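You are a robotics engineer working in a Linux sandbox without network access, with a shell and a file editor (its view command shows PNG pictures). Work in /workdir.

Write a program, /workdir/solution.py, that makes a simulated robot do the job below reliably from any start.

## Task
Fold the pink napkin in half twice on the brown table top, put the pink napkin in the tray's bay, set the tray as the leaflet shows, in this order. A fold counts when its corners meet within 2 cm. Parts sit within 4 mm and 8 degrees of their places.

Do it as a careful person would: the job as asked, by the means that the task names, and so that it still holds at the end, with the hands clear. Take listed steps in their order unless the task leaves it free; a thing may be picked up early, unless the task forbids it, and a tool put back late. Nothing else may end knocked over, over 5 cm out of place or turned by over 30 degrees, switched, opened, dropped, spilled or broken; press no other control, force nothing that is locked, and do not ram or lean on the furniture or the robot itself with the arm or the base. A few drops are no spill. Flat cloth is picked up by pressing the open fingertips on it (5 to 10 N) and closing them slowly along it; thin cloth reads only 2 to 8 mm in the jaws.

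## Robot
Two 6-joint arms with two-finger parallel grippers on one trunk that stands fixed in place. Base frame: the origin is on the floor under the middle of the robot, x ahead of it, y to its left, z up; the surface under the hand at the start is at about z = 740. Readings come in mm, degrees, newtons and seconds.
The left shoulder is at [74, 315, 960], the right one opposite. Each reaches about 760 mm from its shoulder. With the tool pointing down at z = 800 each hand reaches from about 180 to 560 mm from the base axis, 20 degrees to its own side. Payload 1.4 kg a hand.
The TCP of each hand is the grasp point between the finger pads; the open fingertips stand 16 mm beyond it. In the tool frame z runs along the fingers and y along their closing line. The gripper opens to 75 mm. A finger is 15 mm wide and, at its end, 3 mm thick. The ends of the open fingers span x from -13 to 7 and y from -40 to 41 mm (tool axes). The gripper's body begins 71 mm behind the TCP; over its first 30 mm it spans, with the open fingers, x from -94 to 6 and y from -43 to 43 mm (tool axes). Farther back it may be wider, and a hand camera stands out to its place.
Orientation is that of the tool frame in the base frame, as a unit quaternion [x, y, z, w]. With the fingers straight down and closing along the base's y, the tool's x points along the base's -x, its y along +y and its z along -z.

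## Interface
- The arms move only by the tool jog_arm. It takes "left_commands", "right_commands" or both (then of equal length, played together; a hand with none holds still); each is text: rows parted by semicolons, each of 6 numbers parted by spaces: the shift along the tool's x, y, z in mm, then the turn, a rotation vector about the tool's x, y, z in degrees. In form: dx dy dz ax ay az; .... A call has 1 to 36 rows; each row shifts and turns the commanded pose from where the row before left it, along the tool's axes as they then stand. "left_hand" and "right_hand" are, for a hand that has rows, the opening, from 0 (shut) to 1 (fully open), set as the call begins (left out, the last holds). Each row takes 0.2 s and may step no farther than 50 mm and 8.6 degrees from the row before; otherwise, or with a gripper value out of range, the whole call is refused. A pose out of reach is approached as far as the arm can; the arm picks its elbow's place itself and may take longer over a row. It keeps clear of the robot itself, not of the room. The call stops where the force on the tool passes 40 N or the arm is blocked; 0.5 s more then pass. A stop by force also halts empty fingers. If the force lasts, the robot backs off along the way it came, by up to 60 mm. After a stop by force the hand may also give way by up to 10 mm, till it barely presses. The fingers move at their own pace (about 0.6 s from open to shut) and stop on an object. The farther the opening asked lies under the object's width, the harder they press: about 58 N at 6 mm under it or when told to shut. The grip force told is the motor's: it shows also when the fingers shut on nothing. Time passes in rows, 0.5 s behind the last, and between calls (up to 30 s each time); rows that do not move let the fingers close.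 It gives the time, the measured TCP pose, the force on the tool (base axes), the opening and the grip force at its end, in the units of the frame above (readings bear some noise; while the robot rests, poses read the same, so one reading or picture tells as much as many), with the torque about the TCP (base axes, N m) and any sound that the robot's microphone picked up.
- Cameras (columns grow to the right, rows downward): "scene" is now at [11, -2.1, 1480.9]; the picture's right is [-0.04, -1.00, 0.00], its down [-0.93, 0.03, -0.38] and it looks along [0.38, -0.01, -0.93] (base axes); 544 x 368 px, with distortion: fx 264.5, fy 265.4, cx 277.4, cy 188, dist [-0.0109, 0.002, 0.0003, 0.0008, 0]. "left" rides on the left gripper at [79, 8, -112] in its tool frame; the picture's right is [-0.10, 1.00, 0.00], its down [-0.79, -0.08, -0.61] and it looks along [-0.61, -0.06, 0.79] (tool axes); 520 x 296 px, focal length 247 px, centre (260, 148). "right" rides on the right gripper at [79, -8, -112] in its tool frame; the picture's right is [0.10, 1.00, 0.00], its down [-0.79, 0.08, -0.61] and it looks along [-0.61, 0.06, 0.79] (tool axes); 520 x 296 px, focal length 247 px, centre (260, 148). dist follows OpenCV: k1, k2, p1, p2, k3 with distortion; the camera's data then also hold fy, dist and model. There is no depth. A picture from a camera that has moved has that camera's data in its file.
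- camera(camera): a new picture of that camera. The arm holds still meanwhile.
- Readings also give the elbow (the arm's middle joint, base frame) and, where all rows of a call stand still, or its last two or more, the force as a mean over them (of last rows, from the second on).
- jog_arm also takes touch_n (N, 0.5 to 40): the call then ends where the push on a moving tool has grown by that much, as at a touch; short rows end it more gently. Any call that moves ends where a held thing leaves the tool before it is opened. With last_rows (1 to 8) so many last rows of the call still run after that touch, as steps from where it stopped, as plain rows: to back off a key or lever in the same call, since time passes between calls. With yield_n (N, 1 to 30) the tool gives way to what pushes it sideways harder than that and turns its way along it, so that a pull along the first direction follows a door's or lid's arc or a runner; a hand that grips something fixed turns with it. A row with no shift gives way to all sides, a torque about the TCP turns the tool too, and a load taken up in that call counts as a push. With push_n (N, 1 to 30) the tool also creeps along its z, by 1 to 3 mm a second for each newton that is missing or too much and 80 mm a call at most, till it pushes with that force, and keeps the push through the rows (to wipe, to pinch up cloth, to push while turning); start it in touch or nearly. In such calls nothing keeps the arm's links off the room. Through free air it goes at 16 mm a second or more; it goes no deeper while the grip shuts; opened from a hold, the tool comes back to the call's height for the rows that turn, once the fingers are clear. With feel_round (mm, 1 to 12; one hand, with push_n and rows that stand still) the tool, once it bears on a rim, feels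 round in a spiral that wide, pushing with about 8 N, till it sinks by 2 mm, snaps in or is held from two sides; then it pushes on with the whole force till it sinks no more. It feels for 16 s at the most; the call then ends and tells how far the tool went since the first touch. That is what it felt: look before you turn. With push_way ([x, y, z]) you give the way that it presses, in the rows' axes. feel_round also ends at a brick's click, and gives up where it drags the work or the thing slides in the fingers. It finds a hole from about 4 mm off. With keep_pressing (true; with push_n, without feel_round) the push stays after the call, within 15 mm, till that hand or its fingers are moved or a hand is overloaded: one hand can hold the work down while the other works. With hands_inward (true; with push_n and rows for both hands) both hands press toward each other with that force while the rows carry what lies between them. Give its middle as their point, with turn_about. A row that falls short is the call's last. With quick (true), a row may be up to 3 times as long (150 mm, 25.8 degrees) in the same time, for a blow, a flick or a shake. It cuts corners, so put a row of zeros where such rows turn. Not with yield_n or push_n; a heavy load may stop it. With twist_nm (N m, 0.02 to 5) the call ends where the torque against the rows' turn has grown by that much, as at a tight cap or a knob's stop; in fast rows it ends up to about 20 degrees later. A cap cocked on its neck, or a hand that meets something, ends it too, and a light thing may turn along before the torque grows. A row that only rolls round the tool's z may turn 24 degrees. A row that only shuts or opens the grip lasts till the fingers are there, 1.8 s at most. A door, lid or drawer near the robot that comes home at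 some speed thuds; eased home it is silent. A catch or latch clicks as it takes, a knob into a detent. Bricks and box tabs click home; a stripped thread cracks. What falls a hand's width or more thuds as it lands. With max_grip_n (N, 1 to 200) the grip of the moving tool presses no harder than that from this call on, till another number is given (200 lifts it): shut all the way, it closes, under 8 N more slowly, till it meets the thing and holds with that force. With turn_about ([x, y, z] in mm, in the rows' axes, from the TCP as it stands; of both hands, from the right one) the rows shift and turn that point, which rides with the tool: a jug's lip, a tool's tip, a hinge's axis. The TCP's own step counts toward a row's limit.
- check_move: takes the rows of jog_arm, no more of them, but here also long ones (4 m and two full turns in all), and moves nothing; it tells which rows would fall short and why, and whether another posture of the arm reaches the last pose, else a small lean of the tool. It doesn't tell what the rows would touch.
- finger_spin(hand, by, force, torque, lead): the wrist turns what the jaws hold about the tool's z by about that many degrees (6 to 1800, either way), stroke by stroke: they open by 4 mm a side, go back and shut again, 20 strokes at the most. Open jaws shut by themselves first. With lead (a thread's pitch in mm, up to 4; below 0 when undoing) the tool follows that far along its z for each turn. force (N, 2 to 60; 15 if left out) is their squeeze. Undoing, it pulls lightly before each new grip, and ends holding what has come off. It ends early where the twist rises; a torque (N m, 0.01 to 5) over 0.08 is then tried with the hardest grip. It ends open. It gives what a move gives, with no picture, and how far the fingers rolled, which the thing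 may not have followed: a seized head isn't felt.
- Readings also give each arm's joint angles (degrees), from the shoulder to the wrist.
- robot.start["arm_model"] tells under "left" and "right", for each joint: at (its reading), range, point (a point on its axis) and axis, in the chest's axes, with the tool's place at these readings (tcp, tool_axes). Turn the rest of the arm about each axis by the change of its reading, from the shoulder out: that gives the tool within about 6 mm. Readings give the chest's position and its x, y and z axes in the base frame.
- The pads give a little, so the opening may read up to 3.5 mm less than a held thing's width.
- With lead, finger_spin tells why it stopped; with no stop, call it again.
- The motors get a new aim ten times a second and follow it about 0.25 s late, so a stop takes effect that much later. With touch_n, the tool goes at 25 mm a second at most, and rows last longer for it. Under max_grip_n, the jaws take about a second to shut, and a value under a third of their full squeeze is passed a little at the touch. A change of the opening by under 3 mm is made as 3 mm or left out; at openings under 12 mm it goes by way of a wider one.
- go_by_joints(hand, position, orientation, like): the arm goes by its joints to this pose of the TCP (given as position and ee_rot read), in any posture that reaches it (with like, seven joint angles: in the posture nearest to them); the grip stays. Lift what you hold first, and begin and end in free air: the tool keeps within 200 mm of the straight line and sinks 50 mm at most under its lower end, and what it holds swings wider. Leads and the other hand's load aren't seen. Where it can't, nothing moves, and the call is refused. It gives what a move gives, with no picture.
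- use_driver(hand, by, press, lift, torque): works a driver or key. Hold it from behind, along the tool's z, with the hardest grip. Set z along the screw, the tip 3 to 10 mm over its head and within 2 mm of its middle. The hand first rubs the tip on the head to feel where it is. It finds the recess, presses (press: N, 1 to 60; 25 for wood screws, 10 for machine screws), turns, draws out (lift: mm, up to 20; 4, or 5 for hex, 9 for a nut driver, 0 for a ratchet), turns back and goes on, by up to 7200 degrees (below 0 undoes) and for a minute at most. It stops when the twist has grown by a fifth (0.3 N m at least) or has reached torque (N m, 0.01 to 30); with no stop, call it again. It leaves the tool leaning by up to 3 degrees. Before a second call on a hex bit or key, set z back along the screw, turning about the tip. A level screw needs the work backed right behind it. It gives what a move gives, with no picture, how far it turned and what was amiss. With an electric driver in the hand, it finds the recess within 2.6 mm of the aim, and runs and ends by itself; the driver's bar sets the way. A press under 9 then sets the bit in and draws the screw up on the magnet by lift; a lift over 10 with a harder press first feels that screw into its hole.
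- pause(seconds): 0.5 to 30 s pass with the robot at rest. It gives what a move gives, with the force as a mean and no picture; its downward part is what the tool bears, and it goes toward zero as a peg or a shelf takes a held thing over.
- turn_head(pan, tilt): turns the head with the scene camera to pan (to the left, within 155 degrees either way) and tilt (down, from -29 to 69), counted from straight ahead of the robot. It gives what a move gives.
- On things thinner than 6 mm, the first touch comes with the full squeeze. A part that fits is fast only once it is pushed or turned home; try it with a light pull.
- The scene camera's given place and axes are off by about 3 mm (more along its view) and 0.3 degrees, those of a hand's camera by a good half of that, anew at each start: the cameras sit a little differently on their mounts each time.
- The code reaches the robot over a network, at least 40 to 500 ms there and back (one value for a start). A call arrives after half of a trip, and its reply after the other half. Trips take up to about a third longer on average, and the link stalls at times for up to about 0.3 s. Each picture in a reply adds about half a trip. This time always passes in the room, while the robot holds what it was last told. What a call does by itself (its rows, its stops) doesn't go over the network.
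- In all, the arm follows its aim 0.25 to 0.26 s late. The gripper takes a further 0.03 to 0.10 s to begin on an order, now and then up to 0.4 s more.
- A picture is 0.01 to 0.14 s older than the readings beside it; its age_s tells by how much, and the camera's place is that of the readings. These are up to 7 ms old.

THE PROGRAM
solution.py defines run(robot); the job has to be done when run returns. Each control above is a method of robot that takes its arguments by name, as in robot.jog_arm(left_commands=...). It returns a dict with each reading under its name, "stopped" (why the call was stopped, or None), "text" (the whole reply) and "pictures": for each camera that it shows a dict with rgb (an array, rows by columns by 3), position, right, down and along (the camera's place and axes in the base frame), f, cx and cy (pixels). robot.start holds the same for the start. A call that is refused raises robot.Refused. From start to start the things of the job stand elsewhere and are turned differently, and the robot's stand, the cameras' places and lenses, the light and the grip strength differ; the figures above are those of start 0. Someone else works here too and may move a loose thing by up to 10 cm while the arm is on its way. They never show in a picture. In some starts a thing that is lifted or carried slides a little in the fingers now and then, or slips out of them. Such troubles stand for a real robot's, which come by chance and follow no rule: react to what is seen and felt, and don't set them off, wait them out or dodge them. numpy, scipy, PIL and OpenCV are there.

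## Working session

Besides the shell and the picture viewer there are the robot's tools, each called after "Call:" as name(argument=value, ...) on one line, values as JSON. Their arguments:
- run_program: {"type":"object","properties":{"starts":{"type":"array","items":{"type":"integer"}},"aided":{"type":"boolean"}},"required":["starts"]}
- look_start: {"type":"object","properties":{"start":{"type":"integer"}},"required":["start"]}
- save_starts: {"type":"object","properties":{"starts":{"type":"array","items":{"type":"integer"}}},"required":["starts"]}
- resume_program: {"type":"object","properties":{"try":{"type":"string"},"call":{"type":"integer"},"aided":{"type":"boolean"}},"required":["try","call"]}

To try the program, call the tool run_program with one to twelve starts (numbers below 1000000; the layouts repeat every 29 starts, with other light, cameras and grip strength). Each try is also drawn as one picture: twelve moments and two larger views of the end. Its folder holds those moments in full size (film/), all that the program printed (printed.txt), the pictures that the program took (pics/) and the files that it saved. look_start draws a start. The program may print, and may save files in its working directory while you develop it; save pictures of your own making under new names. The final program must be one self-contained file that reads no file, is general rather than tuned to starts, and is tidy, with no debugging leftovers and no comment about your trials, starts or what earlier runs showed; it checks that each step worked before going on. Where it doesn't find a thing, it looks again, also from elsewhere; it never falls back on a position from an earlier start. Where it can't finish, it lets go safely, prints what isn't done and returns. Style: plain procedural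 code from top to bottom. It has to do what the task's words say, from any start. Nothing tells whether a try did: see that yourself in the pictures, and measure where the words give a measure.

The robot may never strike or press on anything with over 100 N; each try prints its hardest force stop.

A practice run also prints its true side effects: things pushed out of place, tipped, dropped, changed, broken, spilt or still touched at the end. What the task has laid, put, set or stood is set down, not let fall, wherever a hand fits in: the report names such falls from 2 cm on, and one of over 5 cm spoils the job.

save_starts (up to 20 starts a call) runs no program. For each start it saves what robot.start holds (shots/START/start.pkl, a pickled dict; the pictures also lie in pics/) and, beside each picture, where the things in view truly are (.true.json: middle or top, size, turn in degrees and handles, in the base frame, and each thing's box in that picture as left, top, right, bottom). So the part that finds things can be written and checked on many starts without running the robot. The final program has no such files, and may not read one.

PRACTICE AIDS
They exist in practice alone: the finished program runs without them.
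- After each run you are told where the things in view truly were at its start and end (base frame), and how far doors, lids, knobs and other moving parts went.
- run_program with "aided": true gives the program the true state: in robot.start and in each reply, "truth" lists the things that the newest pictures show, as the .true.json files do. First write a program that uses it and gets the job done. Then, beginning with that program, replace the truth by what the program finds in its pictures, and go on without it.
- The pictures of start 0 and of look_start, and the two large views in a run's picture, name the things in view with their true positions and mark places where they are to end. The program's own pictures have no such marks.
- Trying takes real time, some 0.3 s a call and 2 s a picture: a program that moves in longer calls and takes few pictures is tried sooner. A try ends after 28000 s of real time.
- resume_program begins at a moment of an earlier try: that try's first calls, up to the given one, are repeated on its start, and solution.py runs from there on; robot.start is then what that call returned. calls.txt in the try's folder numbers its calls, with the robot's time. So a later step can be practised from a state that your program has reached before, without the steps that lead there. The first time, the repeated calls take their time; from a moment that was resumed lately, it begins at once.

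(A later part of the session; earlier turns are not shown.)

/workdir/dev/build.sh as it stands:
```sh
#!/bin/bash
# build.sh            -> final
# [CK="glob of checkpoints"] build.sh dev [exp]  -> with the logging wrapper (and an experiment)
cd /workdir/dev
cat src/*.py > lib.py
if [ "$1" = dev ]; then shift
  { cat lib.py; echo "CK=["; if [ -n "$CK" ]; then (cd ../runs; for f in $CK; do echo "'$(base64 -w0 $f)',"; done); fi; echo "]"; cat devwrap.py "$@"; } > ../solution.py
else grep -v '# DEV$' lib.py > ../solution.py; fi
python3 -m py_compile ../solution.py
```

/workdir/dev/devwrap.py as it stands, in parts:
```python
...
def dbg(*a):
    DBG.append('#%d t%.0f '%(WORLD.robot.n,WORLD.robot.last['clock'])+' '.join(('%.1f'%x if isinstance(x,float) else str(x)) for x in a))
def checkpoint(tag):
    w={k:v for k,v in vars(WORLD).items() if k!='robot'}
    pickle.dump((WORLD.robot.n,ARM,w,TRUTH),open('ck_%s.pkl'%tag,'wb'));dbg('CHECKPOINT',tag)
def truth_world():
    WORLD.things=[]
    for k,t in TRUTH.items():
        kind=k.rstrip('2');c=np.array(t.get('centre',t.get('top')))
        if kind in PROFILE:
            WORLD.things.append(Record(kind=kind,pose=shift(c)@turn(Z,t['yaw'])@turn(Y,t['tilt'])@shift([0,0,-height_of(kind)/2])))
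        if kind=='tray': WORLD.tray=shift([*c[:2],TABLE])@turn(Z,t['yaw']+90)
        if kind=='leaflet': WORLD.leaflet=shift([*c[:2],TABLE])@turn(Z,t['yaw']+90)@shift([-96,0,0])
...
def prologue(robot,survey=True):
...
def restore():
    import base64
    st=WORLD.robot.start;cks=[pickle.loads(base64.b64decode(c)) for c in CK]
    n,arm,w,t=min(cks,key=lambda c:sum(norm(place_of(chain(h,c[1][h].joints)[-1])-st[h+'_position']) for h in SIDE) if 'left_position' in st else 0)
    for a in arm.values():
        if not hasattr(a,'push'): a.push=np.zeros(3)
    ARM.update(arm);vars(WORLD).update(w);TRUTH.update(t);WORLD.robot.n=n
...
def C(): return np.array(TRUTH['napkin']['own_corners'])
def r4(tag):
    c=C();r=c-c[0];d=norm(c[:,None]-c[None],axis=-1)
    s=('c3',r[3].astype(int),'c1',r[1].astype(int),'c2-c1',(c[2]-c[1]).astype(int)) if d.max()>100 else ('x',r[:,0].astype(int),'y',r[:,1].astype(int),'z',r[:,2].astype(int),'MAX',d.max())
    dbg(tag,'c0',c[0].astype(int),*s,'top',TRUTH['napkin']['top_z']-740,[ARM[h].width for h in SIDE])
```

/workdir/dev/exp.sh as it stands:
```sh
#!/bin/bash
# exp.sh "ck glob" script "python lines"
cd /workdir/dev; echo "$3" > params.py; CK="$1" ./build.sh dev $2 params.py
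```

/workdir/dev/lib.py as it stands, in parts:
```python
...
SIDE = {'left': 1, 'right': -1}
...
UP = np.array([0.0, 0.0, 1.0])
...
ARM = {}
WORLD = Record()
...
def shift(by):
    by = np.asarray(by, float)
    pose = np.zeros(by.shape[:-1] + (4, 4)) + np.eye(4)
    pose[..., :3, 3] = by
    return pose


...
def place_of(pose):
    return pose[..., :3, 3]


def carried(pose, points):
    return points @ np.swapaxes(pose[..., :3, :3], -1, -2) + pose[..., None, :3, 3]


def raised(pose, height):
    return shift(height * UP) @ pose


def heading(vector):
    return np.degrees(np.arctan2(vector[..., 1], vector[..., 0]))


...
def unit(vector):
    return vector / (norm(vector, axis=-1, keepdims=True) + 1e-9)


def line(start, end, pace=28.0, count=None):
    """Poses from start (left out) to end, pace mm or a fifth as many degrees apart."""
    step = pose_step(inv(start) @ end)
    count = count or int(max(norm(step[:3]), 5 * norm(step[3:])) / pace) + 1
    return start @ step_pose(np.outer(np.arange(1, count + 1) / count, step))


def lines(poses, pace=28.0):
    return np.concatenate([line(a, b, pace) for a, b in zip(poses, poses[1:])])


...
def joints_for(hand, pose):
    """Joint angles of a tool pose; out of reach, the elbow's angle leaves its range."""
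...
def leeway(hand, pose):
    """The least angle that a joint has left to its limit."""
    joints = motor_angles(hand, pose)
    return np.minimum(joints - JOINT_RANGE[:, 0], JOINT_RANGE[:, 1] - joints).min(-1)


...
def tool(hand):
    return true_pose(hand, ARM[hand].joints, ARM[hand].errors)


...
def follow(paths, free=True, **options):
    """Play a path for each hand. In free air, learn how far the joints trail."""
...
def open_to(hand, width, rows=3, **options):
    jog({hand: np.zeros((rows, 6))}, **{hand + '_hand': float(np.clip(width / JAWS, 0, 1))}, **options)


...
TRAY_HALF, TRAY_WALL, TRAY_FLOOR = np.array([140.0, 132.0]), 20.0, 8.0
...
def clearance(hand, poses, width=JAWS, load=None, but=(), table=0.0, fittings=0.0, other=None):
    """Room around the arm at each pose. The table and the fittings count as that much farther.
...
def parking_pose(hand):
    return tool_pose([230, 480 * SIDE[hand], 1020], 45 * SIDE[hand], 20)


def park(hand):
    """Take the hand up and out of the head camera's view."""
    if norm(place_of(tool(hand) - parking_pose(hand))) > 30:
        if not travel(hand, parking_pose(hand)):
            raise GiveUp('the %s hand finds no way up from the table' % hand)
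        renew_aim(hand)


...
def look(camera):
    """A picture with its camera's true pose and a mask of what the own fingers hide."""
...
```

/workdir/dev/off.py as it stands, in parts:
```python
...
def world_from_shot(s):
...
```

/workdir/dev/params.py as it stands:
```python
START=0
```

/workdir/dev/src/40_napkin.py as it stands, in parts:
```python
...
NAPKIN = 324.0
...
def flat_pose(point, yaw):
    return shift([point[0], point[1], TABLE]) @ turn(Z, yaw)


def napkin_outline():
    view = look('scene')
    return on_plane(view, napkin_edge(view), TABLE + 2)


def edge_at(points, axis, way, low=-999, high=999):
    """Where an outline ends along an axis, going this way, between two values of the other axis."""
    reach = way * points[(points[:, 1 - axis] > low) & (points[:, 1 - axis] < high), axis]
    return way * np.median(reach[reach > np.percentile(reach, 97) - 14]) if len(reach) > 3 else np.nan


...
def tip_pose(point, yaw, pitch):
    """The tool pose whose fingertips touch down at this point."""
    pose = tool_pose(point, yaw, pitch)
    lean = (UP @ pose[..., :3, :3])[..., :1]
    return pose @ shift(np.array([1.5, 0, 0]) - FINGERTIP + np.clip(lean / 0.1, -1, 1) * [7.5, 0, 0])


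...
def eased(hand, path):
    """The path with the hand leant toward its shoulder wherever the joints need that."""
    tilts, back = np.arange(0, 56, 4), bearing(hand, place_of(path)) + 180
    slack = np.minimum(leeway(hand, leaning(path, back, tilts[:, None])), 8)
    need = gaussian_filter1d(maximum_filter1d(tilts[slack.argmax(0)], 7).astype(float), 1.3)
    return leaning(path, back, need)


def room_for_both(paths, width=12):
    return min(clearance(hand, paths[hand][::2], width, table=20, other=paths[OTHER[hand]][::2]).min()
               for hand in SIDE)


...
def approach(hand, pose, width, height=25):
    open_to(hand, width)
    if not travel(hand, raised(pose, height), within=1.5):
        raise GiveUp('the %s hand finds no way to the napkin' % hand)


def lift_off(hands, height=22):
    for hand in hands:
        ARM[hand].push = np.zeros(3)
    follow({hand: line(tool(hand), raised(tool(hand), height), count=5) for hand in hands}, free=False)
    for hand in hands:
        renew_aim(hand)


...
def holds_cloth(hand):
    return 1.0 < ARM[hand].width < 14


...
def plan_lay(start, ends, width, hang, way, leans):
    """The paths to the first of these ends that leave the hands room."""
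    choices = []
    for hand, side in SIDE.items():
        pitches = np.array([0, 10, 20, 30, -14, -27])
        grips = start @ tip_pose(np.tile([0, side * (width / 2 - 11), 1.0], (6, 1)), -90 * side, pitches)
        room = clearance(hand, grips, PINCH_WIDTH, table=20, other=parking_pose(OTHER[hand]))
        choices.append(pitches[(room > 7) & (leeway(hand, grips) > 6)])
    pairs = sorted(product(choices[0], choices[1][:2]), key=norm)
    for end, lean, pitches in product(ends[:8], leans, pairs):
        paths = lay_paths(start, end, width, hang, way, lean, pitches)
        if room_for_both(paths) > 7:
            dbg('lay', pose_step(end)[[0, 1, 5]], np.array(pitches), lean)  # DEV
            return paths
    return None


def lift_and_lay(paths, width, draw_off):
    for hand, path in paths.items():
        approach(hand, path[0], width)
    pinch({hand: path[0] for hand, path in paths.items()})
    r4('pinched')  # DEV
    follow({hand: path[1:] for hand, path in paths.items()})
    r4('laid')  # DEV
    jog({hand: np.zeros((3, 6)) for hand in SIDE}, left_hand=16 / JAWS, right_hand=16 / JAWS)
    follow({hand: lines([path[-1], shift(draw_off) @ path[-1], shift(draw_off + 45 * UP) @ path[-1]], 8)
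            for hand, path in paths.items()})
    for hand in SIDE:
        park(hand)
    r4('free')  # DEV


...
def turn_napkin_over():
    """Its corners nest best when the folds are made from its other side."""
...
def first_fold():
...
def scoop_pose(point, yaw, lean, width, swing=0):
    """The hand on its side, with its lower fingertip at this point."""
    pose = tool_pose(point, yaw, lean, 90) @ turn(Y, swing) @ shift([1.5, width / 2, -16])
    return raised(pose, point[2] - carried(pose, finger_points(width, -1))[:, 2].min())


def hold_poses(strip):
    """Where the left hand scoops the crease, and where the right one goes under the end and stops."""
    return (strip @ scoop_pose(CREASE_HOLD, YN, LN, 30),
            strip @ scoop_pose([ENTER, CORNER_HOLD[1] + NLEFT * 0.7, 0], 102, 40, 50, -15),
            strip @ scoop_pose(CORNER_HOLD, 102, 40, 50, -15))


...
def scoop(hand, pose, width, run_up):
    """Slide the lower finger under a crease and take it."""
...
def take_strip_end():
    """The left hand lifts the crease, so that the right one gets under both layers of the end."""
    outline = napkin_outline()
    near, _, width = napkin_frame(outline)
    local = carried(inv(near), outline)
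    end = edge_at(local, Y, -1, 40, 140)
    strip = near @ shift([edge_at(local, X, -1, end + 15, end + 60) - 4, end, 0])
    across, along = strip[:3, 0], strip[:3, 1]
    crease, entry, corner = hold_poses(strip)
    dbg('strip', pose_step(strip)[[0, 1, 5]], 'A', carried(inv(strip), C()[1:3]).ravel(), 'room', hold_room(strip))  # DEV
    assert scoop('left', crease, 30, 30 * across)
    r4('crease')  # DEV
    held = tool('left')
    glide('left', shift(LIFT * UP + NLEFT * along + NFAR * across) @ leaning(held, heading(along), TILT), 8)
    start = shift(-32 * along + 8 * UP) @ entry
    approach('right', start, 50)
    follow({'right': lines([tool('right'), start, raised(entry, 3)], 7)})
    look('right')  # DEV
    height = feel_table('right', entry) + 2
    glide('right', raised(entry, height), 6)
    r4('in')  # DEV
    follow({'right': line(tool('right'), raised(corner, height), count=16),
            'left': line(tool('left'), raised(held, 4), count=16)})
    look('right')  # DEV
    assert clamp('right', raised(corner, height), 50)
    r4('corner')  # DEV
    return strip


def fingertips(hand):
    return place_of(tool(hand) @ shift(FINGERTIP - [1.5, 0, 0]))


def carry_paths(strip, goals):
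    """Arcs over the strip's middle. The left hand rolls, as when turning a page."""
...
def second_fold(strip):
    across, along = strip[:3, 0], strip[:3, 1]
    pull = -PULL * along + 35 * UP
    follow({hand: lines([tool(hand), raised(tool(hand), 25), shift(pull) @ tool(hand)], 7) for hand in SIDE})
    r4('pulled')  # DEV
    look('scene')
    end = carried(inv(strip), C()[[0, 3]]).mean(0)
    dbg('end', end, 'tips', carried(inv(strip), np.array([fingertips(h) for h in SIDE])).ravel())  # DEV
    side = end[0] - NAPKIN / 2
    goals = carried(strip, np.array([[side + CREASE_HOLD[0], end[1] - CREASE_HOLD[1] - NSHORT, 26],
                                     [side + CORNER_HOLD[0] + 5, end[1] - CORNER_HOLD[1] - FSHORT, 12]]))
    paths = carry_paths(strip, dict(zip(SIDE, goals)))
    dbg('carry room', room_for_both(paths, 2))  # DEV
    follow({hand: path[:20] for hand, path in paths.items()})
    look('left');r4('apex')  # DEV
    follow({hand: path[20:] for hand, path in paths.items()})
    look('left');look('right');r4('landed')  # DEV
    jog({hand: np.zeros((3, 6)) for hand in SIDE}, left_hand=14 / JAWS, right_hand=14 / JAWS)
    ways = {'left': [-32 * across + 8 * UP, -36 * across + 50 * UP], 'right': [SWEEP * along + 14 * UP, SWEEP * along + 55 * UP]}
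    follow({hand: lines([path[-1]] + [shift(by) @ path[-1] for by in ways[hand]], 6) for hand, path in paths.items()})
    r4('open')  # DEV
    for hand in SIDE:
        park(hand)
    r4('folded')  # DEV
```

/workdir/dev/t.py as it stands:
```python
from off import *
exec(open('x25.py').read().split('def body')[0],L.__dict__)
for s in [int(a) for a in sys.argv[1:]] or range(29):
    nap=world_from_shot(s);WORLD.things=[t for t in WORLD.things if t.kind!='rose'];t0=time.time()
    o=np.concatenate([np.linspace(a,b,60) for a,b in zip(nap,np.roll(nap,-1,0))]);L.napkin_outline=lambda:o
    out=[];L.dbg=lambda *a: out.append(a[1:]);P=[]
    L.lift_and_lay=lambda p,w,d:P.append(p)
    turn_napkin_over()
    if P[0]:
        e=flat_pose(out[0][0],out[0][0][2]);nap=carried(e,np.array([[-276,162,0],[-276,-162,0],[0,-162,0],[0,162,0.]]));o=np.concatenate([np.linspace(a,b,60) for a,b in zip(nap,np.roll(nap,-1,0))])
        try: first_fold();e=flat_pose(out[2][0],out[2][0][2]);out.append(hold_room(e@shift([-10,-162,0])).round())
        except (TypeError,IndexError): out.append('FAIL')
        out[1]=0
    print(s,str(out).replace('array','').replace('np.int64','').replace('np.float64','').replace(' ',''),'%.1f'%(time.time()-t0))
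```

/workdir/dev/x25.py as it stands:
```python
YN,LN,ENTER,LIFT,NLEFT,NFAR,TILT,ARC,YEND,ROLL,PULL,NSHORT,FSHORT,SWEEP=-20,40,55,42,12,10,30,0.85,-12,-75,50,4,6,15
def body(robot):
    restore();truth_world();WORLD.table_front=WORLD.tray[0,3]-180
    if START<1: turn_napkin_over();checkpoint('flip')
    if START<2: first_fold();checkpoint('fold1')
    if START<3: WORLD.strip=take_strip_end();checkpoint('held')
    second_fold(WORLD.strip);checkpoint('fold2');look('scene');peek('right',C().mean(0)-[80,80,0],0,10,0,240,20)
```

```bash
cd /workdir/dev; python3 - <<'E'
s=open('src/40_napkin.py').read()
s=s.replace('''np.array([0, 10, 20, 30, -14, -27])''','''np.array([0, 10, 20, 30, -6, -14, -25, -35])''').replace("1.0], (6, 1))","1.0], (8, 1))").replace("(room > 7) & (leeway(hand, grips) > 6)","(room > 7) & (leeway(hand, grips) > 4)")
s=s.replace('''    r4('pinched')  # DEV
''','''    r4('pinched')  # DEV
    assert all(holds_cloth(hand) for hand in SIDE)
''')
a=s.index("    look('scene')\n    end = ");b=s.index("    goals = carried(strip")
s=s[:a]+'''    local = carried(inv(strip), napkin_outline())
    end = edge_at(local, Y, 1, 60, 150) - 4
    side = edge_at(local, X, 1, end - 70, end - 10) - NAPKIN / 2
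    dbg('end', side, end, 'true', carried(inv(strip), C()[[0, 3]]).mean(0) - [162, 0, 0], 'tips', carried(inv(strip), np.array([fingertips(h) for h in SIDE]))[:, :2].ravel())  # DEV
'''+s[b:].replace('end[1]','end')
s=s.replace("    look('right')  # DEV\n","").replace("look('left');r4('apex')","r4('apex')").replace("look('left');look('right');r4('landed')","look('right');r4('landed')")
s+='''

def drag_path(grip, goal):
    """Low over the tray's wall, so that the napkin trails flat behind its crease."""
    by = place_of(goal - grip) * [1, 1, 0]
    keys = [grip, shift(DRAGH * UP + 30 * unit(by)) @ grip, shift(DRAGH * UP - 50 * unit(by)) @ raised(goal, -TRAY_FLOOR), goal]
    return eased('right', lines(keys, 9))


def put_napkin_in_bay():
    outline = napkin_outline()
    frame = flat_pose(outline.mean(0), heading(WORLD.tray[:3, 0]))
    local = carried(inv(frame), outline)
    near, far = (edge_at(local, X, way) for way in (-1, 1))
    crease = frame @ shift([(near + far) / 2, edge_at(local, Y, -1, near + 50, far - 50), 0])
    dbg('quarter', place_of(crease), far - near, edge_at(local, Y, 1) - edge_at(local, Y, -1))  # DEV
    anchor = crease @ tip_pose([0, 95, 0], -90, 25)
    approach('left', anchor, 0, 40)
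    follow({'left': line(tool('left'), raised(anchor, 4), 6)}, free=False)
    ARM['left'].push = -3 * UP
    follow({'left': [raised(anchor, 4)]}, free=False)
    r4('anchored')  # DEV
    grip = crease @ scoop_pose([0, 20, 0], 90, 40, 50)
    held = scoop('right', grip, 50, 36 * crease[:3, 1])
    look('right');r4('scooped')  # DEV
    lift_off(['left'], 50)
    assert held
    goal = WORLD.tray @ shift([-35, -85, TRAY_FLOOR + 3]) @ inv(crease) @ grip @ shift([0, -19, 0])
    path = drag_path(tool('right'), goal)
    follow({'right': path[:len(path) // 2]})
    look('right');r4('half')  # DEV
    follow({'right': path[len(path) // 2:]})
    look('right');r4('there')  # DEV
    open_to('right', 16)
    away = -crease[:3, 1]
    follow({'right': lines([path[-1], shift(24 * away + 8 * UP) @ path[-1], shift(30 * away + 60 * UP) @ path[-1]], 6)})
    for hand in SIDE:
        park(hand)
    r4('in bay')  # DEV
'''
open('src/40_napkin.py','w').write(s)
open('x25.py','w').write('''YN,LN,ENTER,LIFT,NLEFT,NFAR,TILT,ARC,YEND,ROLL,PULL,NSHORT,FSHORT,SWEEP,DRAGH=-20,40,55,42,12,10,30,0.85,-12,-75,75,4,6,15,36
def body(robot):
    if START<0: prologue(robot,False)
    else: restore()
    truth_world();WORLD.table_front=WORLD.tray[0,3]-180
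    if START<1: turn_napkin_over();checkpoint('flip')
    if START<2: first_fold();checkpoint('fold1')
    if START<3: WORLD.strip=take_strip_end();checkpoint('held')
    if START<4: second_fold(WORLD.strip);checkpoint('fold2')
    put_napkin_in_bay();look('scene')
''')
E
./build.sh; python3 t.py 1 14; cat > t2.py <<'E'
from off import *
exec(open('x25.py').read().split('def body')[0],L.__dict__)
for s in range(0,29,2):
    nap=world_from_shot(s);WORLD.things=[t for t in WORLD.things if t.kind!='rose']
    yl=nap[:,1].max()+10
    strip=flat_pose([370,yl-324],0)
    e=324-60
    for h,p in zip(SIDE,hold_poses(strip)[::2]): ARM[h].joints=joints_for(h,shift([0,-75,35])@p)
    goals=carried(strip,np.array([[16,e-40,26],[131,e-26,12.]]))
    P=carry_paths(strip,dict(zip(SIDE,goals)))
    cr=flat_pose([450,yl-60-170],0);an=cr@tip_pose([0,95,0],-90,25);grip=cr@scoop_pose([0,20,0],90,40,50)
    goal=WORLD.tray@shift([-35,-85,11])@inv(cr)@grip@shift([0,-19,0]);p=drag_path(grip@shift([0,-19,0]),goal)
    print(s,'carry %.0f'%room_for_both(P,2),[leeway(h,P[h]).min().round() for h in SIDE],'anchor',clearance('left',an,50,table=20,other=grip).round(),'grip',clearance('right',np.array([shift([0,-36,0])@grip,grip]),50,table=20,other=an).round(),'drag',clearance('right',p,2,table=20,other=parking_pose('left'))[::5].round(),leeway('right',p).min().round())
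E
python3 t2.py | sed 's/np.float64//g'
```

```text
1 [] 1.4
14 [(([614.,-93.2,-0.]),([10,0]),0),0,'FAIL'] 0.6
0 carry 7 [(16.0), (16.0)] anchor 6.0 grip [20. 20.] drag [29. 50. 45. 34. 21. 21. 21. 22. 14. -6.] 44.0
2 carry 12 [(8.0), (28.0)] anchor 20.0 grip [20. 20.] drag [29. 50. 45. 36. 21. 21. 22. 22. 10.] 9.0
4 carry 7 [(23.0), (21.0)] anchor 20.0 grip [20. 20.] drag [29. 50. 45. 33. 21. 21. 22. 22.  6.] 9.0
6 carry 7 [(22.0), (23.0)] anchor 20.0 grip [20. 20.] drag [29. 50. 45. 31. 21. 21. 22. 22.  6.] 20.0
8 carry 7 [(23.0), (21.0)] anchor 20.0 grip [20. 20.] drag [29. 50. 45. 33. 21. 21. 22. 22.  6.] 9.0
10 carry 12 [(13.0), (33.0)] anchor 3.0 grip [20. 20.] drag [29. 50. 45. 36. 21. 21. 22. 22. 10.] 11.0
12 carry 12 [(8.0), (34.0)] anchor 20.0 grip [20. 20.] drag [29. 50. 44. 28. 21. 21. 22. 22.  2.] 12.0
14 carry 12 [(13.0), (33.0)] anchor 20.0 grip [20. 20.] drag [29. 50. 45. 36. 21. 21. 21. 21.  9.] 16.0
16 carry 7 [(24.0), (16.0)] anchor 20.0 grip [20. 20.] drag [29. 50. 45. 36. 21. 21. 22. 22. 10.] 9.0
18 carry 7 [(23.0), (23.0)] anchor 20.0 grip [20. 20.] drag [29. 50. 45. 30. 21. 21. 22. 22.  6.] 9.0
20 carry 7 [(22.0), (23.0)] anchor 20.0 grip [20. 20.] drag [29. 50. 44. 31. 21. 21. 22. 22.  6.] 29.0
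22 carry 7 [(16.0), (16.0)] anchor 20.0 grip [20. 20.] drag [29. 50. 45. 36. 21. 21. 22. 22. 10.] 29.0
24 carry 11 [(8.0), (28.0)] anchor 15.0 grip [20. 20.] drag [29. 50. 45. 36. 21. 21. 22. 22. 10.] 9.0
26 carry 12 [(8.0), (30.0)] anchor 20.0 grip [20. 20.] drag [29. 50. 45. 28. 21. 21. 22. 22. 10.] 17.0
28 carry 7 [(21.0), (19.0)] anchor 20.0 grip [20. 20.] drag [29. 50. 45. 36. 21. 21. 22. 22. 10.] 20.0
```

```bash
cd /workdir/dev; ./exp.sh "" "x25.py" "START=-1"
```

```text
(no output)
```

Call:
run_program(starts=[2,5,7,12,15,19,20,21], aided=true)

```text
start 2: the program ran to its end; ended at 107 s after 52 calls; force stops 0; side effects: toast napkin is still touched; picture: runs/055_start2/film.png
truly, at the start (base frame, mm): pink napkin middle [458.0, -47.0, 740.0], its own corners [[290.0, 119.0, 741.0], [295.0, -205.0, 741.0], [618.0, -205.0, 742.0], [613.0, 117.0, 741.0]], 100% lying open; brown table top top [640.0, -50.0, 740.0], turned -90.0 degrees; tray's bay top [415.0, -375.0, 748.0], turned -90.0 degrees; toasting flute middle [422.0, 195.0, 799.0], turned 22.0 degrees; copper bottle sleeve middle [312.0, 185.0, 762.0], turned -170.0 degrees; slim vase middle [331.0, 293.0, 782.0], turned 145.0 degrees; toasting flute middle [482.0, 460.0, 799.0], turned -135.0 degrees; small sparkling wine bottle middle [583.0, 229.0, 832.0], turned 134.0 degrees; silk rose middle [473.0, 407.0, 749.0], turned -99.0 degrees; rose block middle [460.0, 335.0, 761.0], turned -90.0 degrees; oak toast tray middle [450.0, -375.0, 754.0], turned -90.0 degrees
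truly, at the end (base frame, mm): pink napkin middle [444.0, -40.0, 741.0], its own corners [[322.0, 121.0, 741.0], [285.0, -191.0, 741.0], [606.0, -193.0, 742.0], [584.0, 129.0, 741.0]], 97% lying open; brown table top top [640.0, -50.0, 740.0], turned -90.0 degrees; tray's bay top [415.0, -375.0, 748.0], turned -90.0 degrees; toasting flute middle [422.0, 195.0, 799.0], turned 22.0 degrees; copper bottle sleeve middle [312.0, 185.0, 762.0], turned -170.0 degrees; slim vase middle [331.0, 293.0, 782.0], turned 145.0 degrees; toasting flute middle [482.0, 460.0, 799.0], turned -135.0 degrees; small sparkling wine bottle middle [583.0, 229.0, 832.0], turned 134.0 degrees; oak toast tray middle [450.0, -375.0, 754.0], turned -90.0 degrees
Traceback (most recent call last):
  File "solution.py", line 1123, in run
    try: (globals().get('body') or _run)(WORLD.robot)
         ~~~~~~~~~~~~~~~~~~~~~~~~~~~~~~~^^^^^^^^^^^^^
  File "solution.py", line 1165, in body
    if START<1: turn_napkin_over();checkpoint('flip')
                ~~~~~~~~~~~~~~~~^^
  File "solution.py", line 895, in turn_napkin_over
    lift_and_lay(paths, 42, np.array([8, 0, 3]))
    ~~~~~~~~~~~~^^^^^^^^^^^^^^^^^^^^^^^^^^^^^^^^
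  File "solution.py", line 867, in lift_and_lay
    assert all(holds_cloth(hand) for hand in SIDE)
           ~~~^^^^^^^^^^^^^^^^^^^^^^^^^^^^^^^^^^^^
AssertionError

start 5: the program ran to its end; ended at 150 s after 63 calls; force stops 0; side effects: none; picture: runs/055_start5/film.png
truly, at the start (base frame, mm): pink napkin middle [391.0, -55.0, 740.0], its own corners [[217.0, 105.0, 741.0], [234.0, -218.0, 741.0], [556.0, -207.0, 743.0], [540.0, 115.0, 741.0]], 100% lying open; brown table top top [590.0, -50.0, 740.0], turned -90.0 degrees; tray's bay top [365.0, -375.0, 748.0], turned -90.0 degrees; toasting flute middle [672.0, 218.0, 799.0], turned -177.0 degrees; copper bottle sleeve middle [336.0, 234.0, 762.0], turned 98.0 degrees; slim vase middle [275.0, 311.0, 782.0], turned -14.0 degrees; toasting flute middle [586.0, 163.0, 799.0], turned -61.0 degrees; small sparkling wine bottle middle [424.0, 164.0, 832.0], turned 5.0 degrees; silk rose middle [277.0, 407.0, 749.0], turned 123.0 degrees; rose block middle [410.0, 335.0, 761.0], turned -90.0 degrees; oak toast tray middle [400.0, -375.0, 754.0], turned -90.0 degrees
truly, at the end (base frame, mm): pink napkin middle [411.0, -49.0, 741.0], its own corners [[477.0, 104.0, 744.0], [511.0, -210.0, 741.0], [254.0, -200.0, 741.0], [274.0, 122.0, 741.0]], 88% lying open; brown table top top [590.0, -50.0, 740.0], turned -90.0 degrees; tray's bay top [365.0, -375.0, 748.0], turned -90.0 degrees; toasting flute middle [672.0, 218.0, 799.0], turned -177.0 degrees; copper bottle sleeve middle [336.0, 234.0, 762.0], turned 98.0 degrees; slim vase middle [275.0, 311.0, 782.0], turned -14.0 degrees; toasting flute middle [586.0, 163.0, 799.0], turned -61.0 degrees; small sparkling wine bottle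 middle [424.0, 164.0, 832.0], turned 5.0 degrees; silk rose middle [277.0, 407.0, 749.0], turned 123.0 degrees; rose block middle [410.0, 335.0, 761.0], turned -90.0 degrees; oak toast tray middle [400.0, -375.0, 754.0], turned -90.0 degrees
Traceback (most recent call last):
  File "solution.py", line 1123, in run
    try: (globals().get('body') or _run)(WORLD.robot)
         ~~~~~~~~~~~~~~~~~~~~~~~~~~~~~~~^^^^^^^^^^^^^
  File "solution.py", line 1166, in body
    if START<2: first_fold();checkpoint('fold1')
                ~~~~~~~~~~^^
  File "solution.py", line 905, in first_fold
    lift_and_lay(paths, PINCH_WIDTH, np.array([-30, 0, 3]))
    ~~~~~~~~~~~~^^^^^^^^^^^^^^^^^^^^^^^^^^^^^^^^^^^^^^^^^^^
  File "solution.py", line 863, in lift_and_lay
    for hand, path in paths.items():
                      ^^^^^^^^^^^
AttributeError: 'NoneType' object has no attribute 'items'

start 7: the program ran to its end; ended at 372 s after 153 calls; force stops 1, the hardest at 40 N; side effects: none; picture: runs/055_start7/film.png
truly, at the start (base frame, mm): pink napkin middle [506.0, 103.0, 740.0], its own corners [[336.0, 267.0, 741.0], [344.0, -56.0, 741.0], [666.0, -54.0, 743.0], [660.0, 268.0, 741.0]], 100% lying open; brown table top top [640.0, 100.0, 740.0], turned -90.0 degrees; tray's bay top [415.0, -225.0, 748.0], turned -90.0 degrees; toasting flute middle [369.0, 297.0, 799.0], turned -90.0 degrees; copper bottle sleeve middle [347.0, 378.0, 762.0], turned 32.0 degrees; slim vase middle [565.0, 308.0, 782.0], turned -173.0 degrees; toasting flute middle [349.0, 572.0, 799.0], turned -71.0 degrees; small sparkling wine bottle middle [493.0, 328.0, 832.0], turned 60.0 degrees; silk rose middle [616.0, 484.0, 749.0], turned -143.0 degrees; oak toast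 tray middle [450.0, -225.0, 754.0], turned -90.0 degrees; rose block middle [460.0, 485.0, 761.0], turned -90.0 degrees
truly, at the end (base frame, mm): pink napkin middle [416.0, -222.0, 753.0], its own corners [[513.0, -155.0, 759.0], [498.0, -180.0, 751.0], [505.0, -206.0, 757.0], [502.0, -158.0, 757.0]], 28% lying open; brown table top top [640.0, 100.0, 740.0], turned -90.0 degrees; tray's bay top [415.0, -225.0, 748.0], turned -90.0 degrees; toasting flute middle [307.0, 341.0, 762.0], turned -121.0 degrees; copper bottle sleeve middle [347.0, 378.0, 762.0], turned 32.0 degrees; slim vase middle [565.0, 308.0, 782.0], turned -173.0 degrees; toasting flute middle [349.0, 572.0, 799.0], turned -71.0 degrees; small sparkling wine bottle middle [493.0, 328.0, 832.0], turned 60.0 degrees; silk rose middle [616.0, 484.0, 749.0], turned -143.0 degrees; rose block middle [460.0, 485.0, 761.0], turned -90.0 degrees; oak toast tray middle [450.0, -225.0, 754.0], turned -90.0 degrees

start 12: the program ran to its end; ended at 364 s after 151 calls; force stops 0; side effects: none; picture: runs/055_start12/film.png
truly, at the start (base frame, mm): pink napkin middle [531.0, -64.0, 740.0], its own corners [[364.0, 103.0, 741.0], [367.0, -220.0, 741.0], [689.0, -223.0, 743.0], [687.0, 99.0, 741.0]], 100% lying open; brown table top top [690.0, -50.0, 740.0], turned -90.0 degrees; tray's bay top [465.0, -375.0, 748.0], turned -90.0 degrees; toasting flute middle [369.0, 345.0, 799.0], turned 78.0 degrees; copper bottle sleeve middle [755.0, 194.0, 762.0], turned 29.0 degrees; slim vase middle [529.0, 406.0, 782.0], turned 112.0 degrees; toasting flute middle [392.0, 172.0, 799.0], turned 145.0 degrees; small sparkling wine bottle middle [502.0, 239.0, 832.0], turned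 -180.0 degrees; silk rose middle [614.0, 271.0, 749.0], turned 32.0 degrees; rose block middle [510.0, 335.0, 761.0], turned -90.0 degrees; oak toast tray middle [500.0, -375.0, 754.0], turned -90.0 degrees
truly, at the end (base frame, mm): pink napkin middle [465.0, -375.0, 753.0], its own corners [[557.0, -322.0, 749.0], [557.0, -320.0, 749.0], [559.0, -333.0, 763.0], [499.0, -314.0, 749.0]], 25% lying open; brown table top top [690.0, -50.0, 740.0], turned -90.0 degrees; tray's bay top [465.0, -375.0, 748.0], turned -90.0 degrees; toasting flute middle [369.0, 345.0, 799.0], turned 78.0 degrees; copper bottle sleeve middle [755.0, 194.0, 762.0], turned 29.0 degrees; slim vase middle [529.0, 406.0, 782.0], turned 112.0 degrees; toasting flute middle [392.0, 172.0, 799.0], turned 145.0 degrees; small sparkling wine bottle middle [502.0, 239.0, 832.0], turned -180.0 degrees; silk rose middle [614.0, 271.0, 749.0], turned 32.0 degrees; rose block middle [510.0, 335.0, 761.0], turned -90.0 degrees; oak toast tray middle [500.0, -375.0, 754.0], turned -90.0 degrees

start 15: the program ran to its end; ended at 129 s after 55 calls; force stops 0; side effects: toast napkin is still touched; picture: runs/055_start15/film.png
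truly, at the start (base frame, mm): pink napkin middle [361.0, 5.0, 740.0], its own corners [[197.0, 175.0, 741.0], [194.0, -148.0, 741.0], [516.0, -157.0, 743.0], [520.0, 165.0, 741.0]], 100% lying open; brown table top top [540.0, 0.0, 740.0], turned -90.0 degrees; tray's bay top [315.0, -325.0, 748.0], turned -90.0 degrees; toasting flute middle [244.0, 355.0, 799.0], turned 104.0 degrees; copper bottle sleeve middle [554.0, 282.0, 762.0], turned -42.0 degrees; slim vase middle [324.0, 476.0, 782.0], turned 150.0 degrees; toasting flute middle [456.0, 219.0, 799.0], turned 84.0 degrees; small sparkling wine bottle middle [300.0, 249.0, 832.0], turned -19.0 degrees; silk rose middle [528.0, 417.0, 749.0], turned 31.0 degrees; oak toast tray middle [350.0, -325.0, 754.0], turned -90.0 degrees; rose block middle [360.0, 385.0, 761.0], turned -90.0 degrees
truly, at the end (base frame, mm): pink napkin middle [346.0, 6.0, 743.0], its own corners [[225.0, 172.0, 741.0], [204.0, -109.0, 741.0], [494.0, -157.0, 743.0], [498.0, 166.0, 741.0]], 92% lying open; brown table top top [540.0, 0.0, 740.0], turned -90.0 degrees; tray's bay top [315.0, -325.0, 748.0], turned -90.0 degrees; toasting flute middle [244.0, 355.0, 799.0], turned 104.0 degrees; copper bottle sleeve middle [554.0, 282.0, 762.0], turned -42.0 degrees; toasting flute middle [456.0, 219.0, 799.0], turned 84.0 degrees; small sparkling wine bottle middle [300.0, 249.0, 832.0], turned -19.0 degrees; silk rose middle [528.0, 417.0, 749.0], turned 31.0 degrees; oak toast tray middle [350.0, -325.0, 754.0], turned -90.0 degrees
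Traceback (most recent call last):
  File "solution.py", line 1123, in run
    try: (globals().get('body') or _run)(WORLD.robot)
         ~~~~~~~~~~~~~~~~~~~~~~~~~~~~~~~^^^^^^^^^^^^^
  File "solution.py", line 1165, in body
    if START<1: turn_napkin_over();checkpoint('flip')
                ~~~~~~~~~~~~~~~~^^
  File "solution.py", line 895, in turn_napkin_over
    lift_and_lay(paths, 42, np.array([8, 0, 3]))
    ~~~~~~~~~~~~^^^^^^^^^^^^^^^^^^^^^^^^^^^^^^^^
  File "solution.py", line 867, in lift_and_lay
    assert all(holds_cloth(hand) for hand in SIDE)
           ~~~^^^^^^^^^^^^^^^^^^^^^^^^^^^^^^^^^^^^
AssertionError

start 19: the program ran to its end; ended at 132 s after 56 calls; force stops 0; side effects: toast napkin is still touched; picture: runs/055_start19/film.png
truly, at the start (base frame, mm): pink napkin middle [399.0, -110.0, 740.0], its own corners [[238.0, 63.0, 741.0], [229.0, -260.0, 741.0], [551.0, -275.0, 742.0], [561.0, 47.0, 741.0]], 100% lying open; brown table top top [590.0, -100.0, 740.0], turned -90.0 degrees; tray's bay top [365.0, -425.0, 748.0], turned -90.0 degrees; toasting flute middle [309.0, 113.0, 799.0], turned 35.0 degrees; copper bottle sleeve middle [695.0, 143.0, 762.0], turned -71.0 degrees; slim vase middle [494.0, 233.0, 782.0], turned 52.0 degrees; toasting flute middle [458.0, 368.0, 799.0], turned -93.0 degrees; small sparkling wine bottle middle [363.0, 192.0, 832.0], turned 88.0 degrees; silk rose middle [379.0, 351.0, 750.0], turned 76.0 degrees; rose block middle [388.0, 309.0, 761.0], turned -87.0 degrees; oak toast tray middle [400.0, -425.0, 754.0], turned -90.0 degrees
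truly, at the end (base frame, mm): pink napkin middle [380.0, -103.0, 742.0], its own corners [[269.0, 65.0, 748.0], [222.0, -231.0, 741.0], [532.0, -265.0, 743.0], [529.0, 58.0, 741.0]], 94% lying open; brown table top top [590.0, -100.0, 740.0], turned -90.0 degrees; tray's bay top [365.0, -425.0, 748.0], turned -90.0 degrees; toasting flute middle [309.0, 113.0, 799.0], turned 35.0 degrees; copper bottle sleeve middle [695.0, 143.0, 762.0], turned -71.0 degrees; toasting flute middle [458.0, 368.0, 799.0], turned -93.0 degrees; oak toast tray middle [400.0, -425.0, 754.0], turned -90.0 degrees
Traceback (most recent call last):
  File "solution.py", line 1123, in run
    try: (globals().get('body') or _run)(WORLD.robot)
         ~~~~~~~~~~~~~~~~~~~~~~~~~~~~~~~^^^^^^^^^^^^^
  File "solution.py", line 1165, in body
    if START<1: turn_napkin_over();checkpoint('flip')
                ~~~~~~~~~~~~~~~~^^
  File "solution.py", line 895, in turn_napkin_over
    lift_and_lay(paths, 42, np.array([8, 0, 3]))
    ~~~~~~~~~~~~^^^^^^^^^^^^^^^^^^^^^^^^^^^^^^^^
  File "solution.py", line 867, in lift_and_lay
    assert all(holds_cloth(hand) for hand in SIDE)
           ~~~^^^^^^^^^^^^^^^^^^^^^^^^^^^^^^^^^^^^
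AssertionError

start 20: the program ran to its end; ended at 364 s after 160 calls; force stops 1, the hardest at 40 N; side effects: none; picture: runs/055_start20/film.png
truly, at the start (base frame, mm): pink napkin middle [507.0, 47.0, 740.0], its own corners [[335.0, 209.0, 741.0], [347.0, -114.0, 741.0], [669.0, -108.0, 742.0], [659.0, 214.0, 741.0]], 100% lying open; brown table top top [640.0, 50.0, 740.0], turned -90.0 degrees; tray's bay top [415.0, -275.0, 748.0], turned -90.0 degrees; toasting flute middle [548.0, 333.0, 799.0], turned 32.0 degrees; copper bottle sleeve middle [320.0, 359.0, 762.0], turned 152.0 degrees; slim vase middle [305.0, 267.0, 782.0], turned 170.0 degrees; toasting flute middle [582.0, 415.0, 799.0], turned -24.0 degrees; small sparkling wine bottle middle [657.0, 259.0, 832.0], turned 19.0 degrees; silk rose middle [396.0, 414.0, 749.0], turned 11.0 degrees; rose block middle [460.0, 435.0, 761.0], turned -90.0 degrees; oak toast tray middle [450.0, -275.0, 754.0], turned -90.0 degrees
truly, at the end (base frame, mm): pink napkin middle [412.0, -270.0, 752.0], its own corners [[483.0, -164.0, 750.0], [485.0, -227.0, 754.0], [499.0, -257.0, 763.0], [435.0, -165.0, 749.0]], 29% lying open; brown table top top [640.0, 50.0, 740.0], turned -90.0 degrees; tray's bay top [415.0, -275.0, 748.0], turned -90.0 degrees; toasting flute middle [548.0, 333.0, 799.0], turned 32.0 degrees; copper bottle sleeve middle [320.0, 359.0, 762.0], turned 152.0 degrees; slim vase middle [305.0, 267.0, 782.0], turned 170.0 degrees; toasting flute middle [582.0, 415.0, 799.0], turned -24.0 degrees; small sparkling wine bottle middle [657.0, 259.0, 832.0], turned 19.0 degrees; silk rose middle [396.0, 414.0, 749.0], turned 11.0 degrees; rose block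 middle [460.0, 435.0, 761.0], turned -90.0 degrees; oak toast tray middle [450.0, -275.0, 754.0], turned -90.0 degrees

start 21: the program ran to its end; ended at 369 s after 156 calls; force stops 0; side effects: none; picture: runs/055_start21/film.png
truly, at the start (base frame, mm): pink napkin middle [533.0, -9.0, 740.0], its own corners [[370.0, 162.0, 741.0], [365.0, -162.0, 741.0], [687.0, -172.0, 743.0], [693.0, 150.0, 741.0]], 100% lying open; brown table top top [690.0, 0.0, 740.0], turned -90.0 degrees; tray's bay top [465.0, -325.0, 748.0], turned -90.0 degrees; toasting flute middle [594.0, 264.0, 799.0], turned -78.0 degrees; copper bottle sleeve middle [510.0, 268.0, 762.0], turned -69.0 degrees; slim vase middle [505.0, 510.0, 782.0], turned -66.0 degrees; toasting flute middle [742.0, 350.0, 799.0], turned -63.0 degrees; small sparkling wine bottle middle [432.0, 391.0, 832.0], turned 82.0 degrees; silk rose middle [397.0, 270.0, 749.0], turned -180.0 degrees; rose block middle [510.0, 385.0, 761.0], turned -90.0 degrees; oak toast tray middle [500.0, -325.0, 754.0], turned -90.0 degrees
truly, at the end (base frame, mm): pink napkin middle [463.0, -345.0, 753.0], its own corners [[547.0, -271.0, 750.0], [524.0, -270.0, 750.0], [534.0, -279.0, 759.0], [550.0, -283.0, 749.0]], 25% lying open; brown table top top [690.0, 0.0, 740.0], turned -90.0 degrees; tray's bay top [465.0, -325.0, 748.0], turned -90.0 degrees; toasting flute middle [594.0, 264.0, 799.0], turned -78.0 degrees; copper bottle sleeve middle [510.0, 268.0, 762.0], turned -69.0 degrees; slim vase middle [505.0, 510.0, 782.0], turned -66.0 degrees; toasting flute middle [742.0, 350.0, 799.0], turned -63.0 degrees; small sparkling wine bottle middle [432.0, 391.0, 832.0], turned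 82.0 degrees; silk rose middle [397.0, 270.0, 749.0], turned -180.0 degrees; rose block middle [510.0, 385.0, 761.0], turned -90.0 degrees; oak toast tray middle [500.0, -325.0, 754.0], turned -90.0 degrees
```

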